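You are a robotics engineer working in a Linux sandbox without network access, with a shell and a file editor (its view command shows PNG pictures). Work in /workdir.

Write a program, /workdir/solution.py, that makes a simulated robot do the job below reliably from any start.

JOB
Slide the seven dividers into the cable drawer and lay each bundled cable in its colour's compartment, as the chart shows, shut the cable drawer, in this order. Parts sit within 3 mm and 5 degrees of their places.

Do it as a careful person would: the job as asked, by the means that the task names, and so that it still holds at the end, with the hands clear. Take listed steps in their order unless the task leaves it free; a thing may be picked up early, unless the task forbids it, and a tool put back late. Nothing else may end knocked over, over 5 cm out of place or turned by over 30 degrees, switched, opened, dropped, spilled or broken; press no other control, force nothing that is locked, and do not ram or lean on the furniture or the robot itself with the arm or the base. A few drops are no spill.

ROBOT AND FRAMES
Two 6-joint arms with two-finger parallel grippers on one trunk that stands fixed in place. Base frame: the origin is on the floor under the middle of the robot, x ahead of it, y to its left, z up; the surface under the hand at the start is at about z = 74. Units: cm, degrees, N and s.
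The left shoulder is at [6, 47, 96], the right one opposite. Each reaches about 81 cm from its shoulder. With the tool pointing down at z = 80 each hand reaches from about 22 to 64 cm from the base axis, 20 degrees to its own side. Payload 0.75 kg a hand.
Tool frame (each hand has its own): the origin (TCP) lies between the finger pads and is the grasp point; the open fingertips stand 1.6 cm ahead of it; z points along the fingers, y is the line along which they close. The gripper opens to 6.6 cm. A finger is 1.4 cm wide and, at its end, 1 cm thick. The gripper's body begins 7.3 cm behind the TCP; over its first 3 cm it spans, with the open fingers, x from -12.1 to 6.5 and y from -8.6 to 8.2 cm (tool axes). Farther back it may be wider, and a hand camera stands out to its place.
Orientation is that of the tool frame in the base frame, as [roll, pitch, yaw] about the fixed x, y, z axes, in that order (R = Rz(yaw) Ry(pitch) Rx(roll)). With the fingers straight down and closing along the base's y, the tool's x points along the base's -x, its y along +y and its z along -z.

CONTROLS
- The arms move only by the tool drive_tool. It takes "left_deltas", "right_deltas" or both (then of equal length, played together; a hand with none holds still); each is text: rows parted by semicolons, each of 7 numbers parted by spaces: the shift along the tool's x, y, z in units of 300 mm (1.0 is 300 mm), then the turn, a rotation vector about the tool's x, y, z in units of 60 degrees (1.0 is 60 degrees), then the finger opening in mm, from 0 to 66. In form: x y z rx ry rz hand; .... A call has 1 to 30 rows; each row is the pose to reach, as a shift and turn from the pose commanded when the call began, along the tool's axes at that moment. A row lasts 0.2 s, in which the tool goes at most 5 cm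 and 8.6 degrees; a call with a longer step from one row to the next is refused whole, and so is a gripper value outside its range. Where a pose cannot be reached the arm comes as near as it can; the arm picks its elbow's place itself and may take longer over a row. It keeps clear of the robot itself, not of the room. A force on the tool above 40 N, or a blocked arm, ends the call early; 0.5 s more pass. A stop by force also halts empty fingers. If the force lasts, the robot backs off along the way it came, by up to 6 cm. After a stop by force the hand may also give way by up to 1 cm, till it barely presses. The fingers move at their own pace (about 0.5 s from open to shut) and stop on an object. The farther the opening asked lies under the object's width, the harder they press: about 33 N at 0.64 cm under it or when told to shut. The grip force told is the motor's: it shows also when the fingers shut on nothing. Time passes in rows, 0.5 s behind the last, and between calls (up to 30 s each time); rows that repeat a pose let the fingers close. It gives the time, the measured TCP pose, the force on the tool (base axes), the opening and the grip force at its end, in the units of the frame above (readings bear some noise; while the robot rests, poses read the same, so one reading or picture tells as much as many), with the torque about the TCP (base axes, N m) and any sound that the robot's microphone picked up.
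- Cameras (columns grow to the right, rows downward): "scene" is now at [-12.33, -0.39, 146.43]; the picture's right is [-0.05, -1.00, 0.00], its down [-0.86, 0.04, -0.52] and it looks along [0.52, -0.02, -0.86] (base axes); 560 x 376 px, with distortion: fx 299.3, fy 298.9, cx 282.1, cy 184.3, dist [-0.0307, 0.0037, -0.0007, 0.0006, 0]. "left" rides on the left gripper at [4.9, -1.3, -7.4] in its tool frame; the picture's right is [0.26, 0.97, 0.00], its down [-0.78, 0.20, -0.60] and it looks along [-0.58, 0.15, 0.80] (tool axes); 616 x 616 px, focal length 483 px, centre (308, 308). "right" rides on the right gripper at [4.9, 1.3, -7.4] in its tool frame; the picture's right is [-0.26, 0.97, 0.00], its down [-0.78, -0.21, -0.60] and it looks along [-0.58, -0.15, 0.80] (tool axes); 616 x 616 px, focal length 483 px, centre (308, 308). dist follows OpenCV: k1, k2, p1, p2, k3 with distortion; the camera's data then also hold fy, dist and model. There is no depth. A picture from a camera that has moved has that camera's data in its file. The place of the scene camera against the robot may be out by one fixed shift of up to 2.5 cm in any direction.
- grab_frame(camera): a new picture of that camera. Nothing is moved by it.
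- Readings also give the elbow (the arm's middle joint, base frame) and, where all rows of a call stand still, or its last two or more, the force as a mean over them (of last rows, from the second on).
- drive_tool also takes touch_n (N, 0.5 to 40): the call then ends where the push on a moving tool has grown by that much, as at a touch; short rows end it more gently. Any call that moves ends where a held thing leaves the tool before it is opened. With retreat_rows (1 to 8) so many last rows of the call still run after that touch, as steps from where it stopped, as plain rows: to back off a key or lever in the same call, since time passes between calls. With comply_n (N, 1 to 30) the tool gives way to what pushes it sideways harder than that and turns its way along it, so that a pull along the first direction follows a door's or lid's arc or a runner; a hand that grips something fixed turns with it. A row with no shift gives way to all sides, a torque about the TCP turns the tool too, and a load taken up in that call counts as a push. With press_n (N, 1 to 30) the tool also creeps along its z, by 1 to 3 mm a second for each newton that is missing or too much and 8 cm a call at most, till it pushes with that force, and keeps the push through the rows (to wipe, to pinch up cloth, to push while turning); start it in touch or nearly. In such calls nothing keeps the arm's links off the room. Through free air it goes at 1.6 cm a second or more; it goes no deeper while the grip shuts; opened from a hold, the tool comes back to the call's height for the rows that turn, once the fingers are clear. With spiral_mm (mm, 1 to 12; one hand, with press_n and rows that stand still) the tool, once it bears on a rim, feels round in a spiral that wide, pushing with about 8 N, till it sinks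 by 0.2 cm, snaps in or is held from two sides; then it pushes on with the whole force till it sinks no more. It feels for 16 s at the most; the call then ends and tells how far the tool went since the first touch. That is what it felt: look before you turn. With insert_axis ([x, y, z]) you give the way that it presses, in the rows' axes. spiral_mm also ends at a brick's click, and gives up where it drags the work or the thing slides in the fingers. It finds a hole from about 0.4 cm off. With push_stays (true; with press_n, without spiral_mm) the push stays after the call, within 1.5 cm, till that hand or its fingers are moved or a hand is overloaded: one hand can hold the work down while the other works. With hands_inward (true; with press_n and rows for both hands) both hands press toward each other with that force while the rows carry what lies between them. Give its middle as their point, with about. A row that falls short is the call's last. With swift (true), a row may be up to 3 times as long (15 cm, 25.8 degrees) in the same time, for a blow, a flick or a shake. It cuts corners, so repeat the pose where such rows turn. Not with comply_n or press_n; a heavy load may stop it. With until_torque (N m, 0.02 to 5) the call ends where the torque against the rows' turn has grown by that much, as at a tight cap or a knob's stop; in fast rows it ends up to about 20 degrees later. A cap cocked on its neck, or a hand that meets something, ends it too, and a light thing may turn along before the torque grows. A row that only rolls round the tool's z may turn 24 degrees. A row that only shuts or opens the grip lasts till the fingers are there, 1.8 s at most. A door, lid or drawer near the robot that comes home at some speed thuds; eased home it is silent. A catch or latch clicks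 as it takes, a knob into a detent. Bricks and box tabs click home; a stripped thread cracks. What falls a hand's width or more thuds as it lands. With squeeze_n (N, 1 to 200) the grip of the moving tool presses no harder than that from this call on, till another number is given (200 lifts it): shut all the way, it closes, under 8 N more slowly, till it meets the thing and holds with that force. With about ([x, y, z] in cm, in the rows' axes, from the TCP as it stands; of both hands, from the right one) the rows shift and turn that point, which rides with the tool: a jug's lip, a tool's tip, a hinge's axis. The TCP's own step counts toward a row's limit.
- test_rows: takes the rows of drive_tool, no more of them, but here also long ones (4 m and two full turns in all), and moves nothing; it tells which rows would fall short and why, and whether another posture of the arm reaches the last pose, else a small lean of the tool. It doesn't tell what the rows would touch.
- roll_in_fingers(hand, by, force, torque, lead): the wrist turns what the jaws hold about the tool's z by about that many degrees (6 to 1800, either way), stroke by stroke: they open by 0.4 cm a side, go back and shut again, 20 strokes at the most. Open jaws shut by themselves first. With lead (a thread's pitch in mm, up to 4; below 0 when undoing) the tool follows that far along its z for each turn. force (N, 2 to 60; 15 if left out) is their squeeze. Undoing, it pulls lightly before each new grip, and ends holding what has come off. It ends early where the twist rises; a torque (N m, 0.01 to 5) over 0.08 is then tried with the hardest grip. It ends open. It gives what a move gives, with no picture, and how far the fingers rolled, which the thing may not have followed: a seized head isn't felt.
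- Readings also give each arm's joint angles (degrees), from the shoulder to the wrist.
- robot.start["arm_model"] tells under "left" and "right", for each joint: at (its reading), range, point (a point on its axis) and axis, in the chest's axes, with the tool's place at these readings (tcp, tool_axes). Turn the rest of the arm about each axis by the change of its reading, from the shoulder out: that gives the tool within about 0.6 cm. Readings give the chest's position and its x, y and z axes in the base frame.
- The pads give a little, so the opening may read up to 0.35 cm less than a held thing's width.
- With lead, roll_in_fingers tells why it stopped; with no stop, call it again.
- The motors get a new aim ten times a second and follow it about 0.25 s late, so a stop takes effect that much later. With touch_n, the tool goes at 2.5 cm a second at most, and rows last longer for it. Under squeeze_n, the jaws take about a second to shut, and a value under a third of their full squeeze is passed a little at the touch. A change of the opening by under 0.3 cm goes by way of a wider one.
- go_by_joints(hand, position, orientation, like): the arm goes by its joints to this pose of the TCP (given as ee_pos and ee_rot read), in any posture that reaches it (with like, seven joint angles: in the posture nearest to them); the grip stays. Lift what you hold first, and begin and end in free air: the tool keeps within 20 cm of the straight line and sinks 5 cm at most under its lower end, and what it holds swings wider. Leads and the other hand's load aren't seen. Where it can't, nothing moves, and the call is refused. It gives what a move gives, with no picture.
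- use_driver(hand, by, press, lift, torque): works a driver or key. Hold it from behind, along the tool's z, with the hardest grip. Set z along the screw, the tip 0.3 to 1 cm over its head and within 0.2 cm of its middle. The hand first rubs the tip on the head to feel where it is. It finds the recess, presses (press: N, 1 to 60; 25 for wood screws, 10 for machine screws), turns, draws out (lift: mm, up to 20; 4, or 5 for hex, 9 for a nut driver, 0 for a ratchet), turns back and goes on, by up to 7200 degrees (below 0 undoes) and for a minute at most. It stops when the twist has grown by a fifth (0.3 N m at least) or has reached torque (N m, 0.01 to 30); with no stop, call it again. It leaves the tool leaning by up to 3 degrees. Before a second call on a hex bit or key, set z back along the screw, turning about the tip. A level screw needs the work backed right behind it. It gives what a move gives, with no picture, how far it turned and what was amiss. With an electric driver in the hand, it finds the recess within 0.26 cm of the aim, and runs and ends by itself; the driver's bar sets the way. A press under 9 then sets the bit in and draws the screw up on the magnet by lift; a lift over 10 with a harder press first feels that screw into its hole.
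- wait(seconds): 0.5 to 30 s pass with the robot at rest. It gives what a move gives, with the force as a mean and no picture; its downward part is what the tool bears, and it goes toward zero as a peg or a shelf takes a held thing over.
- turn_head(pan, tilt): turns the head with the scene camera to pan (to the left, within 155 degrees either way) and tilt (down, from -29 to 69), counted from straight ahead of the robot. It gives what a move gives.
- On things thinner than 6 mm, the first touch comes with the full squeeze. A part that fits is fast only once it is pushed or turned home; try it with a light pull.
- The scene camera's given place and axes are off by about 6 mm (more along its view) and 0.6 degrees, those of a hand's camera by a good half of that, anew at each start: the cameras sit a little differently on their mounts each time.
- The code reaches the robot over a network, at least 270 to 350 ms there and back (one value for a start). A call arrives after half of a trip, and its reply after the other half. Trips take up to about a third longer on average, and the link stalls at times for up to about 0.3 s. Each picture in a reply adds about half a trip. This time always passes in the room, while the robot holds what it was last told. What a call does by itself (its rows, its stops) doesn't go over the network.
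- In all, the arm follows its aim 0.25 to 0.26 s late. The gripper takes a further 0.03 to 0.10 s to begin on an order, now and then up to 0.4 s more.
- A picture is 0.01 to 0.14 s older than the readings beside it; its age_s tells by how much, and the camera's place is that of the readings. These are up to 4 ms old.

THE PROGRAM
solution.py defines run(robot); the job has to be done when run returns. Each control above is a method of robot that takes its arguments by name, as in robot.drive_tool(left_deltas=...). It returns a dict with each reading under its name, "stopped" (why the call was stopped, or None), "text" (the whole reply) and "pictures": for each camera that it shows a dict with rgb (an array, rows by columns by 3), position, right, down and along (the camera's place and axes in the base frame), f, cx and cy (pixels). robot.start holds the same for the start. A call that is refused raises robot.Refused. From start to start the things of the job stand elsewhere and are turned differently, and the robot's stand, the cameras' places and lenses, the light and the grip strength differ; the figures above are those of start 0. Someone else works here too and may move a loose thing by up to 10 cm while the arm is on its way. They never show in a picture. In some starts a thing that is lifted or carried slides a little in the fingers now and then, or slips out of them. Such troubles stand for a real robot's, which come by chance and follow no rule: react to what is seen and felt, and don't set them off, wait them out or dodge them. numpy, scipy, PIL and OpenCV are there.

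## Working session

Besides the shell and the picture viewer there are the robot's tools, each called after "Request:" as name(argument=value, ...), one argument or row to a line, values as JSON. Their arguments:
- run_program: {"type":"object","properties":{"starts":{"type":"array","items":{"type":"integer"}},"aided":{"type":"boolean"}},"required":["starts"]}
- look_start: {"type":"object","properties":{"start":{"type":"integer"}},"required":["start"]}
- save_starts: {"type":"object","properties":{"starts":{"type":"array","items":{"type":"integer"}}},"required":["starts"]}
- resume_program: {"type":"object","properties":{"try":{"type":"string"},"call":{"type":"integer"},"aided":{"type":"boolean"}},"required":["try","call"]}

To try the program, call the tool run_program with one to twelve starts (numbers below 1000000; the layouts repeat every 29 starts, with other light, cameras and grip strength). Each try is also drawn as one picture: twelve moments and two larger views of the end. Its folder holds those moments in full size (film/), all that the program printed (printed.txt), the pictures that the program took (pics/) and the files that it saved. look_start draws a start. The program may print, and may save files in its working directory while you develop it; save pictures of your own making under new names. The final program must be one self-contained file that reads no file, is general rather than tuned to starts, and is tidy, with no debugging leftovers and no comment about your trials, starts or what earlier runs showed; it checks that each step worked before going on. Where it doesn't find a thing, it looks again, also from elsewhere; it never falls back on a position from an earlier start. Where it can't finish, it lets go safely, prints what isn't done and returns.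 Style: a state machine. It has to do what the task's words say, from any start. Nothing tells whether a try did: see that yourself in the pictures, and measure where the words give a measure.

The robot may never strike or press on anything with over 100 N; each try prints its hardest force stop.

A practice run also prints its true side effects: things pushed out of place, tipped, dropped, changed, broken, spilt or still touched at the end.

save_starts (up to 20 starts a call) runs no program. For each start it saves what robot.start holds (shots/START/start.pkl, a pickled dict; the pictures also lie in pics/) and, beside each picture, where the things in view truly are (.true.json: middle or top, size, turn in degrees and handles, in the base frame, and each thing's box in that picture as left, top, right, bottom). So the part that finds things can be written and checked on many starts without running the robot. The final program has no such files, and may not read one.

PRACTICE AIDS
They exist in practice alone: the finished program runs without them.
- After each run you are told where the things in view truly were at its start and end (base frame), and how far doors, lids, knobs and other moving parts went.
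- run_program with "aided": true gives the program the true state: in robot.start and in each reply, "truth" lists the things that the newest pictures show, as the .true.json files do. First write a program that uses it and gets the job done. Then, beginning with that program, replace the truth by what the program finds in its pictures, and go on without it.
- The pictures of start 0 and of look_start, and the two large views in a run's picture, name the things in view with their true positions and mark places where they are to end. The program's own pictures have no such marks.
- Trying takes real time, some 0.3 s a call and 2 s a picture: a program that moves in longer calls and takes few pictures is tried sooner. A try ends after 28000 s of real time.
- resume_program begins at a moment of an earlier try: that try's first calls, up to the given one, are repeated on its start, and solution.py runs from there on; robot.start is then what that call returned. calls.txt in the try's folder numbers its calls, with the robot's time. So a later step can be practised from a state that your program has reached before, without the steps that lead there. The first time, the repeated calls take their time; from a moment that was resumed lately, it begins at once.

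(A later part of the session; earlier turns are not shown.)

```bash
cd /workdir; cat src/j_job.py | sed -n 1,340p
```

```text
# ------------------------------------------------------------------ the job

HEAD_POSES = ((0, 50), (18, 54), (-18, 54), (0, 60))
MOST_SETBACKS, MOST_ROUNDS = 18, 120

# Views of the drawer for calibrating the left arm: (point looked at, yaws, leans, distance).
CALIBRATION_VIEWS = (((0, 10, 2), (-50, -40, -30), (30, 20, 10), 44),
                     ((0, 14, 2), (10, 0, -10, -20), (20, 30, 10), 36),
                     ((0, 18, 2), (-15, -25, -40), (8, 18, 30), 28),
                     ((2, 14, 2), (-55, -45), (22, 30, 40), 28),
                     ((2, 17, 2), (-25, -35, -45), (38, 30), 22),
                     ((2, 8, 2), (0, -12, -24, -36, -48), (30, 40), 25))


class Job:
    """The state machine.  Each state is a method that returns the next state, or None at the end."""

    def __init__(self, robot):
        self.robot, self.room = robot, Room()
        self.arms = [Arm(robot, side, self.room) for side in ('left', 'right')]
        self.room.put('table', np.eye(4), [TABLE])
        self.room.put('stand', np.eye(4), STAND)
        self.room.put('unseen', np.eye(4), [box(20, 50, -70, 70, 0, 82), box(50, 90, -70, 70, 0, 84)])
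        self.open_drawer = self.head_error = self.order = self.table = self.rack = None
        self.uncalibrated, self.depth, self.pushes, self.is_shut = list(self.arms), 0.0, 0, False
        self.slots, self.filled, self.cables, self.laid, self.blocked = list(range(7)), [], {}, [], []
        self.arm = self.groove = self.colour = self.spot = self.stray = self.last_seen = self.way = None
        self.rounds, self.setbacks, self.misses, self.tries = 0, 0, collections.Counter(), 0
        self.stray_waits, self.gentle_grips = False, {}

    def run(self):
        state = self.survey
        while state:
            log(state.__name__, self.robot.n, self.robot.t)  #dbg
            try:
                state = state()
            except Exception as trouble:
                print(f'{state.__name__}: {trouble}')
                log('SETBACK', state.__name__, trouble, self.robot.n); save_state(self); note_bug(trouble)  #dbg
                self.setbacks += 1
                self.misses[self.colour] += 1
                state = self.recover if self.setbacks < MOST_SETBACKS + 3 else None
        self.report()

    def report(self):
        undone = [f'the divider of groove {k + 1}' for k in range(7) if k not in self.filled]
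        undone += [f'the {colour} cable' for colour in COLOURS if colour not in self.laid]
        undone += [] if self.is_shut else ['shutting the drawer']
        print('Not done: ' + ', '.join(undone) if undone else 'Done.')

    # What is known of the room

    @property
    def drawer(self):
        return self.open_drawer @ pose([self.depth, 0, 0])

    def furniture(self):
        """The drawer and its cabinet, as things that hide others."""
        return [(self.drawer, DRAWER_SOLIDS + [HANDLE]), (self.open_drawer, [CABINET, CHART])]

    def refresh_room(self):
        self.room.remove('unseen')
        for name, (T, solids) in zip(('drawer', 'cabinet'), self.furniture()):
            self.room.put(name, T, solids)
        self.room.put('dividers', self.drawer, divider_solids(self.filled))
        if self.rack is not None:
            self.room.put('rack', self.rack, rack_solids(self.slots))
        self.room.put('stray', self.stray, [] if self.stray is None else [DIVIDER_BOX])
        for colour in COLOURS:
            self.room.remove(colour)
        for colour, cable in self.cables.items():
            self.room.put(colour, cable, [CABLE_BOX])

    def other(self, arm):
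        return self.arms[1 - self.arms.index(arm)]

    def holder(self):
        return next((arm for arm in self.arms if arm.held is not None), None)

    def engage(self, arm):
        """Make this the working arm; the other one gets out of its way."""
        self.other(arm).park()
        self.arm = arm
        return arm

    def head_picture(self, pan, tilt):
        self.robot.turn_head(pan=pan, tilt=tilt)
        picture = Picture(self.robot.grab_frame(camera='scene')['pictures']['scene'])
        if self.head_error is not None:
            picture.camera = picture.camera @ self.head_error
        dump('scene', picture)  #dbg
        return picture

    def sight_drawer(self, picture):
        """The drawer's pose as a hand's picture shows it, or None; notes it if the drawer has slid."""
        for slide in (0.4, 2.5, 8):
            drawer = track_drawer(picture, self.drawer, self.filled, slide)
            if drawer is not None:
                depth = (inverse(self.open_drawer) @ drawer)[0, 3]
                self.depth = depth if depth > 0.45 else 0.0
                self.refresh_room()
                return drawer
        return None

    def sight_open_drawer(self, picture):
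        drawer = self.sight_drawer(picture)
        if self.depth > 0:
            raise Setback('the drawer is not fully open')
        return drawer

    # Finding things

    def survey(self):
        """Look over the table from the head, from one head pose after another until all is found."""
        for arm in sorted(self.arms, key=lambda a: a is not self.arm):
            arm.park()
        self.cables = {}
        for pan, tilt in HEAD_POSES:
            picture = self.head_picture(pan, tilt)
            if self.find_drawer(picture) and self.find_loose_things(picture):
                return self.calibrate if self.uncalibrated else self.choose
        if len(self.filled) < 7:
            raise Setback('not everything is in sight')
        return self.choose if self.cables or self.holder() else self.find_cable

    def find_drawer(self, picture):
        if self.open_drawer is None:
            found = locate_drawer(picture)
            if found is None:
                return False
            self.open_drawer, self.head_error = found[0], inverse(picture.camera) @ found[1]
            picture.camera = found[1]
        depth = depth_of(picture, self.open_drawer)
        if depth is not None and abs(depth - self.depth) > 1.2:
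            self.depth = depth if depth > 1.2 else 0.0
        self.order = self.order or read_chart(picture, self.open_drawer)
        return self.order is not None

    def find_loose_things(self, picture):
        """Note the rack and the cables that show.  Returns whether all that the next steps need has been found."""
        rack = locate_rack(picture, self.slots, self.furniture())
        if rack is not None and (self.rack is None or np.abs(rack - self.rack)[:2, [0, 3]].dot([14, 1]).max() > 1.5):
            self.rack = rack
        hiding = [(arm.pose, hand_solids(arm.gap)) for arm in self.arms] + [(T, [CABLE_BOX]) for T in self.cables.values()]
        plan = Plan(picture, pose([46, 0, CABLE_Z]), 27, 68, 0.3, self.furniture() + hiding)
        self.table = plan.keep_to_table()
        self.cables.update(find_cables(plan, self.missing_colours()))
        self.refresh_room()
        return rack is not None or not self.slots if len(self.filled) < 7 else not self.missing_colours()

    def missing_colours(self):
        """The colours of the cables whose place is not known."""
        held = [self.colour] if len(self.filled) == 7 and self.holder() else []
        return [colour for colour in COLOURS if colour not in (*self.laid, *self.cables, *held)]

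    def calibrate(self):
        """Learn where an arm's hand and camera truly are by looking at the drawer from several postures."""
        arm, pictures = self.engage(self.uncalibrated[0]), []
        for target, yaws, leans, distance in CALIBRATION_VIEWS:
            attitudes = [attitude(yaw * arm.sign, lean) for yaw in yaws for lean in leans]
            q = arm.viewpoint(apply(self.drawer, np.multiply(target, [1, arm.sign, 1])), attitudes, distance)
            if q is not None:
                arm.travel(q, OPEN)
                pictures.append(arm.look())
        mount = fit_mount(pictures, arm.mount, arm.gap) if pictures else None
        if mount is None:
            raise Setback(f'the {arm.side} camera does not show its fingers')
        arm.mount = mount
        dump('calibrate', arm.side, mount, arm.gap, self.drawer, *pictures)  #dbg
        for _ in range(2):
            sightings = []
            for picture in pictures:
                picture.mask_fingers(mount, arm.gap)
                fit = fit_drawer(picture, inverse(arm.pose_at(picture.joints) @ mount) @ self.drawer, self.order)
                sightings += [(picture.joints, self.drawer @ inverse(fit.T))] if fit else []
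            errors = arm.calibrate(sightings) if len(sightings) >= 3 else np.zeros(0)
            log('  calibrated', len(pictures), errors, arm.offsets, arm.shift)  #dbg
        if (errors < 0.5).sum() < 3:
            raise Setback(f'the {arm.side} camera does not show the drawer well enough')
        self.uncalibrated.remove(arm)
        self.room.put('stand', pose(arm.shift), STAND)
        return self.calibrate if self.uncalibrated else self.choose

    def choose(self):
        """Go on with the first step of the job that is not done."""
        self.refresh_room()
        self.rounds += 1
        if self.rounds > MOST_ROUNDS:
            return self.give_up
        holder = self.holder()
        if holder is None and len(self.filled) + len(self.slots) < 7 and not (self.slots and self.stray_waits):
            return self.find_stray
        if self.depth > 0 and not self.blocked and len(self.laid) < len(COLOURS):
            return self.reopen
        if holder is not None:
            self.arm = holder
            return self.lay_cable if len(self.filled) == 7 else self.carry_divider
        if len(self.filled) < 7:
            return self.take_divider
        if len(self.laid) < len(COLOURS):
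            return self.take_cable if self.cables else self.survey
        return self.shut

    def nearest_arms(self, T):
        return sorted(self.arms, key=lambda arm: -arm.sign * T[1, 3])

    def pick_plan(self, plans, colour=None):
        """The first of these plans; after setbacks a later one, so that the same thing is not tried over and over."""
        plans = list(itertools.islice(plans, 1 + self.misses[colour] // 2))
        return plans[-1] if plans else None

    # Dividers

    def empty_grooves(self):
        return [groove for groove in range(7) if groove not in self.filled]

    def fitting_grips(self, arm):
        """The grips with which this arm can fill some empty groove, those for the leftmost first.

        A groove is reached for, with a grip near the divider's end, only if neither arm gets there otherwise."""
        def reaches(hand, grips):
            return (grip for grip in grips if fitting_posture(hand, self.drawer, groove, inverse(grip), 42) is not None)

        for groove in self.empty_grooves():
            yield from reaches(arm, FITTING_GRIPS)
            if all(next(reaches(hand, FITTING_GRIPS), None) is None for hand in self.arms):
                yield from reaches(arm, REACHING_GRIPS)

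    def divider_plans(self, dividers, arms, movable, way=STRAIGHT_UP):
        """Ways to take a divider, which is given in each pose that it may be faced in: (arm, pose, grip, posture).

        Those that may brush the movable things come last."""
        for ignore, arm in itertools.product(((), movable), arms):
            face_grips = [*itertools.islice(self.fitting_grips(arm), 2), *PLAIN_GRIPS]
            holds = [(divider, grip) for grip in face_grips for divider in dividers if (divider @ grip)[2, 2] < -0.55]
            holds += [hold for pair in zip(*([(d, grip) for grip in cross_grips(d)] for d in dividers[:2])) for hold in pair]
            for divider, grip in holds:
                q = taking_posture(arm, divider, grip, way, ignore)
                if q is not None:
                    yield arm, divider, grip, q

    def take_divider(self):
        """Find the leftmost divider in the rack and close on it; if it is not there twice, count it as a stray."""
        divider = self.rack @ in_slot(self.slots[0])
        arms = self.nearest_arms(divider)
        arm = self.engage(next(self.divider_plans([divider], arms, ['stray']), arms)[0])
        arm.travel(side_view(arm, divider), OPEN)
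        rack, score = fit_rack(arm.look(), self.rack, self.slots, 8, self.furniture())
        log('  rack', self.slots[0], to_vector(inverse(self.rack) @ rack)[[0, 1, 5]], round(float(score), 2), 'true', true_offset(arm, rack @ in_slot(self.slots[0])))  #dbg
        if score < 0.3 or np.linalg.norm((rack - self.rack)[:3, 3]) > 2:
            raise Setback('the rack is not where it was')
        self.rack = rack
        self.refresh_room()
        plan = self.pick_plan(self.divider_plans([rack @ in_slot(self.slots[0])], [arm], ['stray']))
        if plan is None:
            raise Setback('the next divider is out of reach')
        try:
            take_divider(*plan)
        except Setback:
            if self.misses:
                self.last_seen = rack @ in_slot(self.slots.pop(0))
            raise
        self.slots.pop(0)
        self.way = STRAIGHT_UP
        return self.lift_divider

    def lift_divider(self):
        self.tries, self.stray_waits = 0, False
        self.refresh_room()
        self.arm.move(*(shifted(self.arm.pose, shift) for shift in self.way), step=1.0, touching=True)
        return self.carry_divider

    def look_down_on(self, point):
        """Pictures of a place on the table from several sides, by the hand that gets the most of them."""
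        sides = ((-60, -45, -30), (60, 45, 30), (0, -15, 15))
        views = {arm: [q for yaws in sides for q in [arm.viewpoint(point, [
            attitude(yaw - 11 * arm.sign, lean) for yaw in yaws for lean in (0, -10, 10, 20, 30)], 30)] if q is not None]
            for arm in self.nearest_arms(pose(point))}
        arm, pictures = self.engage(max(views, key=lambda a: len(views[a]))), []
        for q in views[arm]:
            arm.travel(q, OPEN)
            pictures.append(arm.look())
        return pictures

    def stray_places(self):
        """Where to look for a missing divider: where it was last seen, where the head sees spare wood, and elsewhere."""
        yield self.last_seen
        for arm in self.arms:
            arm.park()
        picture = self.head_picture(*HEAD_POSES[0])
        picture.free &= picture.outline_of(np.c_[self.table, np.full(len(self.table), TABLE_Z)])
        yield search_divider([picture], pose([45, 0, TABLE_Z + 2]), 60, *self.known_things())[0]
        yield from (self.rack, self.drawer @ pose([0, 12, 0]), self.drawer @ pose([0, -12, 0]))

    def known_things(self):
        """All that may hide a stray divider, and those of these things that could be taken for one."""
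        wooden = [(self.rack, rack_solids(self.slots)[1:]), (self.drawer, divider_solids(self.filled)), (self.open_drawer, [CHART])]
        return wooden + self.furniture() + [(self.rack, [RACK_BLOCK])], wooden

    def find_stray(self):
        """Search for a divider that is neither in the rack nor in a groove."""
        self.stray = None
        for place in self.stray_places():
            place = level(place, TABLE_Z + 2)
            self.room.put('stray', place, [box(-8, 8, -8, 8, 0, 6)])
            pictures = self.look_down_on(place[:3, 3])
            self.stray = find_stray_divider(pictures, place, *self.known_things()) if len(pictures) > 1 else None
            if self.stray is not None:
                log('  STRAY', self.robot.n, self.stray[:3, 3], eul(self.stray), 'true', true_stray(self.arm, self.stray))  #dbg
                self.last_seen = self.stray
                return self.take_stray
        self.stray_waits = True
        raise Setback('a divider is missing')

    def take_stray(self):
        """Take hold of the stray divider; if the fingers find no room round it, empty the rack or move the drawer first."""
        self.refresh_room()
        self.way = self.room.way_out(apply(self.stray, box_points(DIVIDER_BOX, 1.0)), ('stray', 'table', 'rack', *COLOURS))
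        faced, arms = [self.stray @ flip for flip in FLIPS], self.nearest_arms(self.stray)
        plan = None if self.way is None else self.pick_plan(self.divider_plans(faced, arms, COLOURS, self.way))
        if plan is None:
            self.stray_waits = True
            if self.slots:
                return self.choose
            if self.stray[0, 3] < self.drawer[0, 3] + PANEL_X + 3:
                self.slide(0.0 if self.depth > 4 else 8.0)
            raise Setback('the fingers find no room round the dropped divider')
        log('  stray grip', plan[0].side, to_vector(plan[2]), width_in(plan[2]), self.way.ravel())  #dbg
        self.engage(plan[0])
        take_divider(*plan)
        self.stray = None
        return self.lift_divider

    def carry_divider(self):
        """Take the held divider to an empty groove if the hand and its grip suit one, else pass it on.

        If that gets nowhere, put it down, to take it up afresh."""
        arm = self.arm
        self.tries += 1 if see_held_divider(arm, arm.look()) else 2
        if self.tries > 5:
```

```bash
cd /workdir; cat src/j_job.py | sed -n 340,670p
```

```text
        if self.tries > 5:
            return self.put_aside
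        for self.groove in self.empty_grooves() if suits_fitting(arm.held) else []:
            q = fitting_posture(arm, self.drawer, self.groove, arm.held, 40 - 3 * self.tries)
            if q is not None:
                self.engage(arm).travel(q)
                return self.fit_divider
        return self.hand_over

    def hand_over(self):
        """Hold the divider out across the middle; the other hand takes it by a free edge."""
        giver, taker = self.arm, self.other(self.arm)
        grip = next(self.fitting_grips(taker), PLAIN_GRIPS[0])
        for giving, place in handovers(giver, taker, grip, self.open_drawer[0, 3] - 21):
            q = giver.posture_for([giving, giving @ pose([0, 0, -7])], 1.5)
            if q is not None and taking_posture(taker, place, grip) is not None and side_view(taker, place) is not None:
                break
        else:
            raise Setback('the hands cannot meet')
        faced = inverse(giver.held) @ inverse(giving) @ place
        log('  pass', giver.side, place[:3, 3], eul(place), q)  #dbg
        giver.travel(q)
        see_held_divider(giver, giver.look())
        giver.move(place @ inverse(giver.held @ faced))
        divider = giver.pose @ giver.held @ faced
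        self.room.put('given', divider, [DIVIDER_BOX])
        self.room.put('hand', giver.pose, hand_solids(giver.gap))
        self.arm = taker
        taker.travel(side_view(taker, divider), OPEN)
        divider = sight_divider(taker, divider, WIDE_SEARCH, [1, 1, 1, 2, 2, 2])
        self.room.put('given', divider, [DIVIDER_BOX])
        take_divider(taker, divider, grip, taking_posture(taker, divider, grip))
        self.arm = giver
        giver.let_go(giver.gap + 1.5)
        giver.move(giver.pose @ pose([0, 0, -3]), giver.pose @ pose([0, 0, -7]))
        self.room.put('hand', taker.pose, hand_solids(taker.gap))
        self.engage(taker)
        self.room.remove('hand')
        self.room.remove('given')
        return self.carry_divider

    def fit_divider(self):
        self.sight_open_drawer(self.arm.look())
        Insertion(self.arm, self.drawer, self.groove, self.filled).run()
        return self.leave_divider

    def leave_divider(self):
        arm = self.arm
        self.last_seen = arm.pose @ arm.held
        arm.let_go(2.0)
        self.room.put('dividers', self.drawer, divider_solids(self.filled + [self.groove]))
        arm.move(arm.pose @ pose([0, 0, -1.5]), shifted(arm.pose, [-2, 0, 5]), touching=True)
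        return self.check_divider

    def look_into_drawer(self, y, height=11):
        """A picture by the working hand from above the drawer's front, about this far to the left in it."""
        arm = self.arm
        views = (self.drawer @ pose([-7 - k / 2, y + arm.sign * k / 2, height], attitude(-arm.sign * k, lean))
                 for k in range(0, 20, 2) for lean in (20, 30))
        arm.travel(next((q for q in (arm.posture_for([T], 2, gap=OPEN) for T in views) if q is not None), None), OPEN)
        return arm.look()

    def check_divider(self):
        """See that the divider stands on the floor in its groove; if two views show it high, press it home."""
        arm, groove, high = self.arm, self.groove, []
        for offset, height in ((6.5, 11), (5, 13), (8, 11), (-3, 12)):
            picture = self.look_into_drawer(np.clip(groove_y(groove) + arm.sign * offset, -23, 23), height)
            drawer = self.sight_drawer(picture)
            self.room.put('dividers', self.drawer, divider_solids(self.filled + [groove]))
            feet = None if drawer is None else seat_of(picture, drawer, groove, self.filled)
            log('  DIVIDER', groove, arm.side, feet, 'true', true_divider(arm, groove))  #dbg
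            if feet is not None and feet.max() < 0.25:
                self.filled.append(groove)
                self.misses.clear()
                return self.choose
            high += [] if feet is None else [feet]
            if len(high) == 2:
                return self.press_home(drawer, np.mean(high, axis=0))
        raise Setback('the divider does not show in its groove')

    def press_home(self, drawer, feet):
        """Take the divider in its groove again, by the first grip that reaches, and push it down level."""
        self.tries += 1
        slope = math.degrees((feet[0] - feet[1]) / DIVIDER[0])
        arm, divider = self.arm, drawer @ in_groove(self.groove, 0, feet.mean()) @ pose(rotation=turn('y', slope))
        for grip in (FITTING_GRIPS[1], *REACHING_GRIPS) if self.tries < 8 else ():
            q = arm.posture_for([divider @ grip @ STAND_OFF, divider @ grip], -0.3, gap=opening_for(grip))
            if q is not None:
                take_divider(arm, divider, grip, q)
                arm.move(drawer @ in_groove(self.groove, -0.4, -0.4) @ inverse(arm.held), step=0.3, touching=True)
                return self.leave_divider
        raise Setback('the divider does not go down to the floor')

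    # Cables

    def compartment(self, colour, drawer=None):
        return (self.drawer if drawer is None else drawer) @ in_compartment(self.order.index(colour))

    def direct_plan(self, colour, cable):
        """How one arm can take this cable straight to its compartment: (arm, grip, picking); or None."""
        if colour not in self.gentle_grips:
            self.gentle_grips[colour] = laying_grips(self.nearest_arms(self.compartment(colour)), self.compartment(colour))
        options = ((arm, grip, picking(arm, cable, grip, colour)) for arm, grip in self.gentle_grips[colour])
        return self.pick_plan((option for option in options if option[2]), colour)

    def free_spots(self):
        """Places on the table where a cable would lie well clear of all else, the most central first."""
        outline = box_points(CABLE_BOX, 1.0)
        for y in (0, 4, -4, 8, -8, 12, -12, 17, -17, 22, -22, 28, -28):
            for back, yaw in ((21, 0), (24, 0), (22, 45), (22, -45), (21, 90), (26, 90)):
                spot = pose([self.open_drawer[0, 3] - back, y, CABLE_Z], turn('z', yaw))
                points = apply(spot, outline)
                if (self.room.clearance(points, ('table',)) > 1.5 and
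                        min(cv2.pointPolygonTest(self.table, tuple(p), True) for p in points[:, :2]) > 2):
                    yield spot

    def relay_plan(self, colour):
        """How a cable can be moved to a place from which it gets to its compartment: (arm, grip, picking, place); or None."""
        cable = self.cables[colour]
        grips = [(arm, cable_grip(arm, lean, roll)) for roll in (0, 6, 12, 16) for arm in self.nearest_arms(cable)
                 for lean in (15, 5, 25, 35, 44)]
        options = ((arm, grip, picking(arm, cable, grip, colour)) for arm, grip in grips)
        picks = list(itertools.islice((option for option in options if option[2]), 6))
        self.room.remove(colour)
        try:
            for spot in self.free_spots() if picks else []:
                if self.depth > 0 or self.direct_plan(colour, spot):
                    for (arm, grip, pick), faced in itertools.product(picks, (spot, spot @ END_FOR_END)):
                        if laying(arm, faced, inverse(grip), TABLE_DROPS):
                            return arm, grip, pick, faced
            return None
        finally:
            self.refresh_room()

    def cable_plans(self):
        """Ways to go on with the cables; one that keeps giving trouble waits for the others."""
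        for troublesome in (False, True):
            waiting = [colour for colour in self.order if colour in self.cables and (self.misses[colour] > 2) == troublesome]
            for colour in [] if self.blocked else waiting:
                plan = self.direct_plan(colour, self.cables[colour])
                if plan:
                    yield colour, *plan, None
            for colour in waiting:
                plan = self.relay_plan(colour) if colour in (self.blocked or waiting) else None
                if plan:
                    yield colour, *plan

    def take_cable(self):
        """Pick up a cable: one that can go straight to its compartment if there is one, else one to move nearer."""
        plan = next(self.cable_plans(), None)
        if plan is None and not self.blocked:
            return self.make_room
        if plan is None:
            self.blocked = []
            raise Setback('no cable can be reached')
        colour, arm, grip, (q, guess, opening, way), self.spot = plan
        log('  plan', colour, arm.side, to_vector(grip)[[0, 2]], grip[:3, 2], opening, 'spot', None if self.spot is None else self.spot[:2, 3])  #dbg
        self.colour = colour
        self.engage(arm).travel(q, opening)
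        cable = sight_cable(arm, guess, colour, self.furniture())
        self.cables[colour], off = cable, to_vector(inverse(guess) @ cable)
        if np.linalg.norm(off[:3]) > 1.3 or abs(off[5]) > 10 or not arm.postures(cable @ grip):
            return self.choose
        del self.cables[colour]
        self.refresh_room()
        take_cable(arm, cable, grip)
        arm.move(*(shifted(cable @ grip, shift) for shift in way), step=1.0)
        return self.lay_cable

    def lay_cable(self):
        arm, colour = self.arm, self.colour
        place, drops = (self.compartment(colour), DRAWER_DROPS) if self.spot is None else (self.spot, TABLE_DROPS)
        plan = laying(arm, place, arm.held, drops, arm.gap, (0, 1, 2.2))
        if plan is None:
            return self.put_aside
        q, let_go, _ = plan
        self.engage(arm).travel(q)
        if self.spot is None:
            picture, believed = arm.look(), self.drawer
            picture.mask(arm.pose @ arm.held, [CABLE_BOX])
            drawer = self.sight_open_drawer(picture)
            let_go = let_go if drawer is None else drawer @ inverse(believed) @ let_go
        log('  drop', to_vector(inverse(place) @ let_go)[:3])  #dbg
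        set_down(arm, let_go)
        if self.spot is None:
            return self.check_cable
        self.cables[colour] = self.spot
        self.blocked = [other for other in self.blocked if other != colour]
        return self.choose

    def put_aside(self):
        self.put_down(self.arm)
        raise Setback('what the hand held had to be put down again')

    def put_down(self, arm):
        """Set what this hand holds level on a free part of the table or, failing that, on the cables there."""
        lean = np.clip(wrap(heading(arm.held[[0, 2], 0] * [1, -1]), 180), 0, 50)
        outline = np.r_[arm.load, hand_points(arm.gap)]
        for (height, margin, ignore), y, back, yaw in itertools.product(
                ((0.3, 1.5, ['table']), (CABLE[2], 0.5, COLOURS)), range(0, 40, 4), (21, 25, 17), (0, -45, 45, -90)):
            hand = pose([self.open_drawer[0, 3] - back, arm.sign * y, 0], attitude(arm.sign * yaw, lean))
            hand[2, 3] = TABLE_Z + height - apply(hand, outline)[:, 2].min()
            on_table = min(cv2.pointPolygonTest(self.table, tuple(p), True) for p in apply(hand, arm.load)[:, :2]) > 2
            q = arm.posture_for([shifted(hand, [0, 0, 5]), hand], margin, ignore=ignore) if on_table else None
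            if q is not None:
                self.last_seen = hand @ arm.held
                self.engage(arm).travel(q)
                return set_down(arm, self.last_seen)
        raise Setback('there is no room to put anything down')

    def shows_laid(self, colour):
        """Whether, from one side or another, this cable shows in its compartment, lying front to back."""
        for offset, height in ((0, 11), (3, 14), (-3, 14)):
            picture = self.look_into_drawer(compartment_y(self.order.index(colour)) + offset, height)
            drawer = self.sight_drawer(picture)
            drawer = self.drawer if drawer is None else drawer
            place = self.compartment(colour, drawer)
            cable, score = fit_laid_cable(picture, place, colour, [(drawer, [FRONT_PANEL])])
            off = to_vector(inverse(place) @ cable)
            log('  CABLE', colour, self.arm.side, off[[0, 1, 5]], round(float(score), 2), 'true', true_laid(self.arm, colour))  #dbg
            if score > 0.2 and abs(off[0]) < 2.6 and abs(off[1]) < 1.6:
                return True
        return False

    def check_cable(self):
        if not self.shows_laid(self.colour):
            raise Setback(f'the {self.colour} cable does not lie in its compartment')
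        self.laid.append(self.colour)
        return self.choose

    def find_cable(self):
        """Look in their compartments for the cables that do not show on the table; go on with the others meanwhile."""
        self.blocked = [colour for colour in self.blocked if colour in self.cables]
        if self.depth > 0:
            return self.choose
        for colour in self.missing_colours():
            self.engage(self.nearest_arms(self.compartment(colour))[0])
            self.laid += [colour] if self.shows_laid(colour) else []
        if self.missing_colours() and not self.cables:
            raise Setback(f'the {self.missing_colours()[0]} cable is nowhere to be seen')
        return self.choose

    # The drawer

    def slide(self, depth):
        """Ease the drawer to this depth, feeling for the stop at either end, and note where it gets to."""
        plan = sliding([arm for arm in self.nearest_arms(self.drawer) if arm.held is None], self.open_drawer, self.depth, depth)
        if plan is None:
            raise Setback('the drawer is out of reach')
        arm, q, start, end, retreat = plan
        sense = np.sign(depth - self.depth)
        onward = sense * self.open_drawer[:3, 0]
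        self.engage(arm).travel(q, SHUT)
        arm.move(start, step=1.0)
        if abs(depth - self.depth) > 2:
            arm.move(shifted(end, -2 * onward), step=0.8, touching=True)
        arm.move(end, step=0.2, touching=True)
        drag = max(-arm.force @ onward, 10)
        for beyond in np.arange(0.4, OVERTRAVEL.get(depth, 0), 0.4):
            if arm.stopped or -arm.force @ onward > drag + 8:
                break
            arm.move(shifted(end, beyond * onward), step=0.15, touching=True)
            log('  felt', beyond, (arm.pose - end)[:3, 3] @ onward, arm.force)  #dbg
        short = (end - arm.pose)[:3, 3] @ onward
        log('  slid', depth, 'short', short, 'F', arm.force)  #dbg
        arm.move(shifted(arm.pose, retreat * [0.5, 0.5, 0]), shifted(arm.pose, retreat), step=1.0, touching=True)
        self.depth = depth if short < 0.5 else depth - sense * short
        self.refresh_room()

    def make_room(self):
        """Push the drawer part of the way in, to get at cables that lie against its front."""
        self.pushes += 1
        if self.pushes > 3:
            raise Setback('no cable can be reached')
        self.slide(8.0)
        self.blocked = list(self.cables)
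        return self.choose

    def reopen(self):
        self.slide(0.0)
        self.sight_open_drawer(self.look_into_drawer(9 * self.arm.sign))
        return self.choose

    def shut(self):
        self.slide(TRAVEL)
        self.arm.park()
        seen = depth_of(self.head_picture(*HEAD_POSES[0]), self.open_drawer)
        if self.depth < TRAVEL or (seen is not None and seen < TRAVEL - 1.8):
            raise Setback('the drawer stops short of shut')
        self.is_shut = True
        return None

    # Trouble

    def recover(self):
        """Get the hands free of whatever they are near, then look at everything again."""
        for arm in sorted(self.arms, key=lambda a: a is not self.arm):
            if arm.held is not None:
                self.last_seen = arm.pose @ arm.held
                arm.take(self.robot.wait(seconds=1))
            if arm.held is None or arm.gap < 0.1:
                arm.let_go(max(arm.gap, arm.opening, 1.5) if arm.gap < 1 else min(OPEN, arm.gap + LETTING_GO))
            if arm.pose[2, 3] < FLOOR_Z + 9:
                arm.rise(5)
        self.room.remove('hand')
        self.room.remove('given')
        return self.survey if self.setbacks < MOST_SETBACKS else self.give_up

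    def give_up(self):
        """Lay down whatever is held and stand clear."""
        for arm in sorted(self.arms, key=lambda a: a is not self.arm):
            if arm.held is not None and arm.gap > 0.1:
                self.put_down(arm)
            arm.park()
        return None


def run(robot):
    robot = Spy(robot)  #dbg
    job = Job(robot)  #dbg
    return dev_run(job)  #dbg
    Job(robot).run()
```

```bash
cd /workdir; cat src/f_zz_scene.py src/f_zzz_stray.py src/i_cables.py
```

```text
# ------------------------------------------------------------------ the view from the head

RACK_PITCH, RACK_Z = 3.1, 76.6
RACK_BLOCK = box(-3.6, 3.6, -11.1, 11.1, TABLE_Z - RACK_Z, 75.8 - RACK_Z)


def locate_drawer(picture):
    """The open drawer's pose and the camera's pose that agrees with the drawer's known height; or None."""
    plan = Plan(picture, pose([55, 0, FLOOR_Z + WALL_TOP]), 25, 65, 0.4)
    rough, score = plan.match('lining', flat(13.5, 48), [0])
    if score < 0.2:
        return None
    edges = [([x, -PANEL_Y, z], [x, PANEL_Y, z]) for x, z in ((PANEL_X, PANEL_FOOT), (-HALF_INSIDE, PANEL_TOP))]
    edges += [([x, -SIDE_IN, z], [x, SIDE_IN, z]) for x, z in ((BACK_OUT, WALL_TOP), (BLOCK_X, 0))]
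    for s in (-1, 1):
        edges.append(([-HALF_INSIDE, s * SIDE_OUT, WALL_TOP], [BLOCK_X, s * SIDE_OUT, WALL_TOP]))
        edges.append(([PANEL_X, s * PANEL_Y, PANEL_FOOT], [PANEL_X, s * PANEL_Y, PANEL_TOP]))
    edges = np.concatenate([edges, LABEL_RIMS])
    guess = inverse(picture.camera) @ shifted(rough, [0.5, 0, -WALL_TOP])
    poses = guess @ pose_grid(span(3, 0.3), span(1.5, 0.3), [0], [0], [0], span(3, 1))
    seed = poses[outline_scores(picture, poses, edges, reach=1.2).argmax()]
    fit = Fit(picture, seed, edges, [], [3, 3, 2, 0.4, 0.05, 1], (3, 2, 1.5, 1.5), guess, spacing=0.2)
    drawer = level(picture.camera @ fit.T, FLOOR_Z)
    log('  drawer', score, (picture.camera @ fit.T)[:3, 3], fit.count, fit.share)  #dbg
    return (drawer, drawer @ inverse(fit.T)) if fit.share > 0.5 else None


def depth_of(picture, open_drawer):
    """How far the drawer is pushed in, from where the pale table ends under its dark front."""
    plan = Plan(picture, open_drawer @ pose([PANEL_X + TRAVEL / 2, 0, PANEL_FOOT]), TRAVEL / 2 + 3, SIDE_IN, 0.1)
    dark = (plan.mask('case') | plan.mask('lining')).mean(0)
    rise = np.convolve(dark, np.repeat([1, -1], 15) / 15, 'valid')
    depth = plan.cells[0, 15 + rise.argmax(), 0] + TRAVEL / 2 - 0.2
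    log('  depth', depth, rise.max())  #dbg
    return depth if rise.max() > 0.3 else None


def read_chart(picture, drawer):
    """The compartments' colours from left to right, as the chart on the cabinet draws them; or None."""
    plan = Plan(picture, drawer @ pose([CABINET_X + 8, 0, 21], turn('y', -70) @ turn('z', -90)), 26, 14, 0.2)
    paper = np.percentile(plan.rgb.reshape(-1, 3), 85, axis=0)
    drawn = (plan.rgb[..., 0] / paper[0] > 1.12 * plan.rgb[..., 1] / paper[1]) & plan.known
    boxes = cv2.connectedComponentsWithStats(drawn.astype(np.uint8))[2][1:]
    if not len(boxes):
        return None
    left, top, width, height, _ = boxes[boxes[:, -1].argmax()]
    bands = [[(left + width * (0.5 + 0.1185 * (k - 3.5)), top + height / 2 + rise) for rise in (-2, 0, 2)] for k in range(8)]
    misfits = np.linalg.norm(sample(plan.rgb, bands).mean(1)[:, None] / paper - LABEL_COLOURS, axis=2)
    cells, colours = linear_sum_assignment(misfits)
    log('  chart', width, height, misfits[cells, colours])  #dbg
    return tuple(COLOURS[k] for k in colours) if misfits[cells, colours].mean() < 0.25 else None


def in_slot(slot):
    """A divider's pose in the rack's frame."""
    return pose([0, (3 - slot) * RACK_PITCH, 0])


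def rack_solids(slots):
    return [RACK_BLOCK] + [DIVIDER_BOX + in_slot(slot)[:3, 3] for slot in slots]


def fit_rack(picture, guess, slots, swing, hiding):
    """The rack's pose, with dividers in these slots, from its outline near the guess; and how well it fits."""
    for reach, step, angles in ((26, 0.4, span(swing, 4)), (19, 0.2, span(3, 1))):
        guess, score = Plan(picture, guess, reach, reach, step, hiding).match('wood', rack_solids(slots), angles)
    return guess, score


def locate_rack(picture, slots, hiding):
    """The pose of the rack, which has dividers in these slots; or None."""
    plan = Plan(picture, pose([45, 0, RACK_Z]), 25, 70, 0.6, hiding)
    plan.keep_to_table()
    rough = plan.match('wood', rack_solids(slots), span(60, 10))[0]
    rack, score = fit_rack(picture, rough, slots, 16, hiding)
    log('  rack', rack[:2, 3], heading(rack[:3, 0]), score)  #dbg
    return rack if score > 0.45 else None


# ------------------------------------------------------------------ dividers that lie any way round

DIVIDER_FACE = np.float32([[x, 0, z] for x in span(7, 1) for z in span(1.6, 0.8)])
DIVIDER_RIDGE = np.float32([[x, 0, 0] for x in span(7, 0.7)])


def depths_to(picture, known):
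    """For each pixel, how deep in the picture it meets one of the known things: (pose, boxes)."""
    pixels = np.dstack(np.meshgrid(*map(np.arange, picture.free.shape[::-1])))[::2, ::2]
    rays = np.dstack([(pixels - picture.centre) / picture.f, np.ones(pixels.shape[:2])]) @ picture.camera[:3, :3].T
    depths = np.full(pixels.shape[:2], 500, np.float32)
    for T, solids in known:
        eye, steps = apply(inverse(T), picture.camera[:3, 3]), 1 / (rays @ T[:3, :3] + 1e-9)
        for low, high in solids:
            a, b = (low - eye) * steps, (high - eye) * steps
            enter = np.minimum(a, b).max(2)
            depths = np.where((enter > 0) & (enter < np.maximum(a, b).min(2)), np.minimum(depths, enter), depths)
    return cv2.resize(depths.astype(np.float32), picture.free.shape[::-1], interpolation=cv2.INTER_NEAREST)


class Evidence:
    """What a picture says about a stray divider, given the things that are known and those of them that are wooden."""

    def __init__(self, picture, near, known, wooden):
        table = Plan(picture, pose(near), 25, 40, 0.5).table[80, 50]
        _, red, blue = np.moveaxis(tones_of(cv2.GaussianBlur(picture.rgb, (0, 0), 0.8)) - table, 2, 0)
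        woody = (red - blue > 0.15) & (red < 0.36) & (-blue > red + np.clip(0.4 * red - 0.06, -0.02, 0.04)) & (-blue < red + 0.42)
        self.picture, self.depths = picture, depths_to(picture, known)
        explained = depths_to(picture, wooden) < self.depths + 0.1
        explained = cv2.dilate((explained & (self.depths < 500)).astype(np.uint8), np.ones((1 + 2 * int(0.006 * picture.f),) * 2)) > 0
        self.unexplained = woody & ~explained & picture.free
        self.worth = np.where(woody, np.where(explained, 0.1, 1), np.where(red > 0.1, -0.6, -1)) * picture.free
        self.worth[[0, -1]] = self.worth[:, [0, -1]] = 0
        self.worth = cv2.GaussianBlur(self.worth.astype(np.float32), (0, 0), 0.003 * picture.f)

    def rate(self, poses):
        """For each pose, the area of the divider that the picture bears out, less the area that it contradicts."""
        seen = np.float32(inverse(self.picture.camera)) @ poses
        axes, middles = seen[:, :3, :3].transpose(0, 2, 1), seen[:, None, :3, 3]
        facing = -(axes * middles).sum(2) / np.linalg.norm(middles, axis=2)
        rating = 0
        for points, axis in ((DIVIDER_FACE, 1), (DIVIDER_RIDGE, 2)):
            side = (np.sign(facing[:, axis]) * np.float32(DIVIDER[axis] / 2))[:, None, None] * axes[:, None, axis]
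            points = points @ axes + middles + side
            pixels = self.picture.pixels(points)
            shown = points[..., 2] < sample(self.depths, pixels) + 0.3
            rating = rating + np.abs(facing[:, axis]) * DIVIDER.prod() / DIVIDER[axis] * (sample(self.worth, pixels) * shown).mean(1)
        return rating


def search_pose(rate, tried, random):
    """The best rated pose that evolves from these rows of x, y, z, yaw, pitch and roll."""
    for spread in (1, 1, 0.8, 0.6, 0.4, 0.3, 0.2, 0.1, 0.1, 0):
        poses = np.tile(np.eye(4, dtype=np.float32), (len(tried), 1, 1))
        poses[:, :3, :3], poses[:, :3, 3] = Rotation.from_euler('ZYX', tried[:, 3:], degrees=True).as_matrix(), tried[:, :3]
        best = np.argsort(-rate(poses))[:int(15 + 100 * spread)]
        parents = tried[random.choice(best, 1200)]
        tried = np.r_[tried[best], parents + spread * random.normal(0, [0.8, 0.8, 0.6, 5, 4, 12], parents.shape)]
    return poses[best[0]].astype(float)


def first_tries(views, near, reach, spin, random):
    """Rows for `search_pose`, placed where the pictures show wood that nothing known accounts for."""
    places = [near[:3, 3] + random.uniform(-1, 1, (500, 3)) * [reach, reach, 3]]
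    for view in views:
        pixels = np.argwhere(view.unexplained)[:, ::-1]
        if len(pixels):
            heights = near[2, 3] + random.uniform(-2, 5, (6000, 1))
            places.append(view.picture.on_level(random.choice(pixels, len(heights)).astype(float), heights))
    places = np.concatenate(places)
    places = random.choice(places[np.abs(places - near[:3, 3]).max(1) < reach], 6000)
    return np.c_[places, random.normal([heading(near[:3, 0]), 0, 0], [spin, 10, 360], places.shape)]


def search_divider(pictures, near, reach, known, wooden):
    """The rough pose of a stray divider within reach of this pose, and the function that rates such poses."""
    views, random = [Evidence(picture, near[:3, 3], known, wooden) for picture in pictures], np.random.default_rng(0)

    def rate(poses):
        poses = np.float32(poses)
        lowest = poses[:, 2, 3] - np.abs(poses[:, 2, :3]) @ np.float32(DIVIDER / 2)
        return sum(view.rate(poses) for view in views) / len(views) - 20 * np.abs(lowest - np.clip(lowest, TABLE_Z - 0.1, 82))

    found = np.array([search_pose(rate, first_tries(views, near, reach, spin, random), random) for spin in (8, 360) * 2])
    return found[rate(found).argmax()], rate


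def refine_divider(pictures, T, known):
    """A divider's pose fitted to the edges in several pictures, and the fits."""
    for radii in ((5,), (3, 2)):
        spread, fits = np.diag(np.square([0.3, 0.2, 0.2, 3, 1.5, 1.5])), []
        for picture in pictures:
            edges = np.concatenate(divider_edges(apply(inverse(T), picture.camera[:3, 3])))
            hiding = [(inverse(T) @ frame, solids) for frame, solids in known]
            fits.append(Fit(picture, inverse(picture.camera) @ T, edges, hiding, spread, radii, spacing=0.2))
            T, spread = picture.camera @ fits[-1].T, fits[-1].covariance + np.diag(np.square([0.1] * 3 + [0.3] * 3))
    return T, fits


def find_stray_divider(pictures, near, known, wooden):
    """The pose of a divider that shows near this pose, beside the known things; or None."""
    best, rate = search_divider(pictures, near, 16, known, wooden)
    most, clear = 0, False
    for nudges in (pose_grid([0], span(0.3, 0.3), span(0.6, 0.6), span(10, 10), [0], [0]),
                   pose_grid(span(0.4, 0.4), [0], span(0.3, 0.3), span(7, 7), [0], [0])):
        for seed in best @ nudges:
            T, fits = refine_divider(pictures, seed, known)
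            area, share = rate([T])[0], np.mean([fit.share for fit in fits])
            merit = sum(fit.count for fit in fits) * share * (area + 10)
            if merit > most:
                best, most, clear = T, merit, share > 0.5 and area > 5
                text = ('     guess', T[:3, 3], eul(T), round(share, 2), round(area, 1), round(merit))  #dbg
    log(*text) if most else log('     no guess')  #dbg
    return best if clear else None


# ------------------------------------------------------------------ handling cables

CABLE_Z = TABLE_Z + CABLE[2] / 2
CABLE_BOX = np.array([-CABLE / 2, CABLE / 2])
CABLE_STAND_OFF = pose([0, 0, -5])
CABLE_WAIST, LETTING_GO = 2.0, 0.7
DRAWER_DROPS, TABLE_DROPS = np.arange(0.4, 3.1, 0.2), (0.2, 0.8)


def cable_grip(arm, lean, roll):
    """A hand's pose on a cable's waist.  The fingertips reach below its widest part."""
    return pose([0, 0, -0.5 + lean / 300], attitude(0, lean, -arm.sign * roll))


def picking(arm, cable, grip, name):
    """How the arm can pick up a cable with this grip: (posture, the cable's pose as faced, opening, way out); or None."""
    way = arm.room.way_out(apply(cable, box_points(CABLE_BOX, 1.0)), (name, 'table'))
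    for opening, faced in itertools.product(() if way is None else (4.8, 3.7), (cable, cable @ END_FOR_END)):
        hand = faced @ grip
        goals = [hand @ CABLE_STAND_OFF, hand, *(shifted(hand, shift) for shift in way)]
        q = arm.posture_for(goals, 0.5, gap=opening, load=NOTHING, ignore=(name, 'table'))
        if q is not None:
            return q, faced, opening, way
    return None


def laying(arm, place, held, drops, width=CABLE_WAIST, stretches=(0, 1)):
    """How the arm can best lay a held cable in this place: (posture, the cable's pose when let go, cost); or None.

    A plan leaves the last of the arm's stretch for the grip that the hand truly gets."""
    askew = (place @ inverse(held))[:3, 2] @ place[:3, 1]
    options = itertools.product(drops, (0, 0.7, 1.4), stretches)
    for cost, (drop, nearer, stretch) in sorted((np.dot(option, [1, 0.7, 1]), option) for option in options):
        let_go = place @ pose([-nearer, 2 * askew, drop])
        goals = [shifted(let_go, [0, 0, rise]) @ inverse(held) for rise in (5.5 - drop, 0)]
        q = arm.posture_for(goals, 0.0, STRETCHED + 5 - 5 * stretch, gap=width + LETTING_GO,
                            load=apply(held, box_points(CABLE_BOX, 2.5)))
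        if q is not None:
            return q, let_go, cost
    return None


def laying_grips(arms, place):
    """The (arm, grip) pairs that lay a cable here most gently: with the least roll, from the least height."""
    options = []
    for roll in (0, 6, 12):
        for arm, lean in itertools.product(arms, (20, 26, 32, 38, 44, 50)):
            grip = cable_grip(arm, lean, roll)
            if laying(arm, place, inverse(grip), DRAWER_DROPS[-2:-1]):
                options.append((laying(arm, place, inverse(grip), DRAWER_DROPS)[2] + roll / 8, arm, grip))
        least = min((option[0] for option in options), default=np.inf)
        if least < 2:
            break
    return [option[1:] for option in sorted(options, key=lambda option: option[0]) if option[0] < max(least + 0.5, 1.5)]


def in_compartment(index):
    """A cable's pose in the drawer's frame."""
    return pose([0, compartment_y(index), CABLE[2] / 2])


def sight_cable(arm, guess, colour, hiding):
    """The pose of a cable that lies near the guess, as the hand's camera shows it."""
    cable, score = fit_cable(arm.look(), guess, colour, hiding)
    log('  sight', colour, arm.robot.n, to_vector(inverse(guess) @ cable)[[0, 1, 5]], round(float(score), 2), 'true', true_cable(arm, cable, colour))  #dbg
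    if score < 0.35 or np.linalg.norm((cable - guess)[:3, 3]) > 2.8:
        raise Setback(f'the {colour} cable is not where it was')
    return cable


def take_cable(arm, cable, grip):
    """Close on a cable that the hand stands off from."""
    arm.move(cable @ grip @ pose([0, 0, -4]), cable @ grip @ pose([0, 0, -1.5]), step=0.8)
    arm.move(cable @ grip, step=0.5, touching=True)
    log('   hand', to_vector(inverse(cable @ grip) @ arm.pose))  #dbg
    arm.grip(SHUT)
    log('   gap', arm.gap)  #dbg
    if not 1.2 < arm.gap < 3.6:
        raise Setback('the fingers missed the cable')
    arm.hold(pose(to_vector(inverse(arm.pose) @ cable @ grip)[:3] * [1, 0, 1]) @ inverse(grip), CABLE_BOX)


def set_down(arm, let_go):
    """Lower the held cable to this pose, let go of it and rise."""
    goal = let_go @ inverse(arm.held)
    for height in (3.0, 1.2, 0.5):
        arm.move(shifted(goal, [0, 0, height]), step=0.6, touching=True)
    arm.move(goal, step=0.3, touching=True)
    log('   lowered', to_vector(inverse(let_go) @ arm.pose @ arm.held), arm.gap)  #dbg
    arm.let_go(arm.gap + LETTING_GO)
    log('   opened', arm.gap, arm.opening)  #dbg
    arm.rise(5.5)


# ------------------------------------------------------------------ sliding the drawer

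OVERTRAVEL = {0.0: 3.3, TRAVEL: 1.7}


def sliding(arms, drawer, start, end):
    """How shut fingers can slide the drawer between two depths: (arm, posture, first pose, last pose, retreat); or None.

    They push on the front beside the handle, and pull on the inside of the front."""
    pushing = end > start
    retreat = drawer[:3, :3] @ ([-2.0, 0, 1.0] if pushing else [2.0, 0, 3.5])
    for y, lean in itertools.product((9, 15, 21), (55, 62) if pushing else (28, 35, 42, 48)):
        x = PANEL_X - 0.73 if pushing else -HALF_INSIDE + lean / 14
        for arm in arms:
            first, last = (drawer @ pose([x + depth, arm.sign * y, 3.8], attitude(0, lean)) for depth in (start, end))
            goals = [shifted(first, retreat + [0, 0, 1]), shifted(first, retreat * [1, 1, 0]), last, shifted(last, retreat)]
            q = arm.posture_for(goals, -0.3, gap=SHUT, ignore=('drawer',))
            if q is not None and arm.postures(shifted(last, -retreat)):
                return arm, q, goals[1], last, retreat
    return None
```

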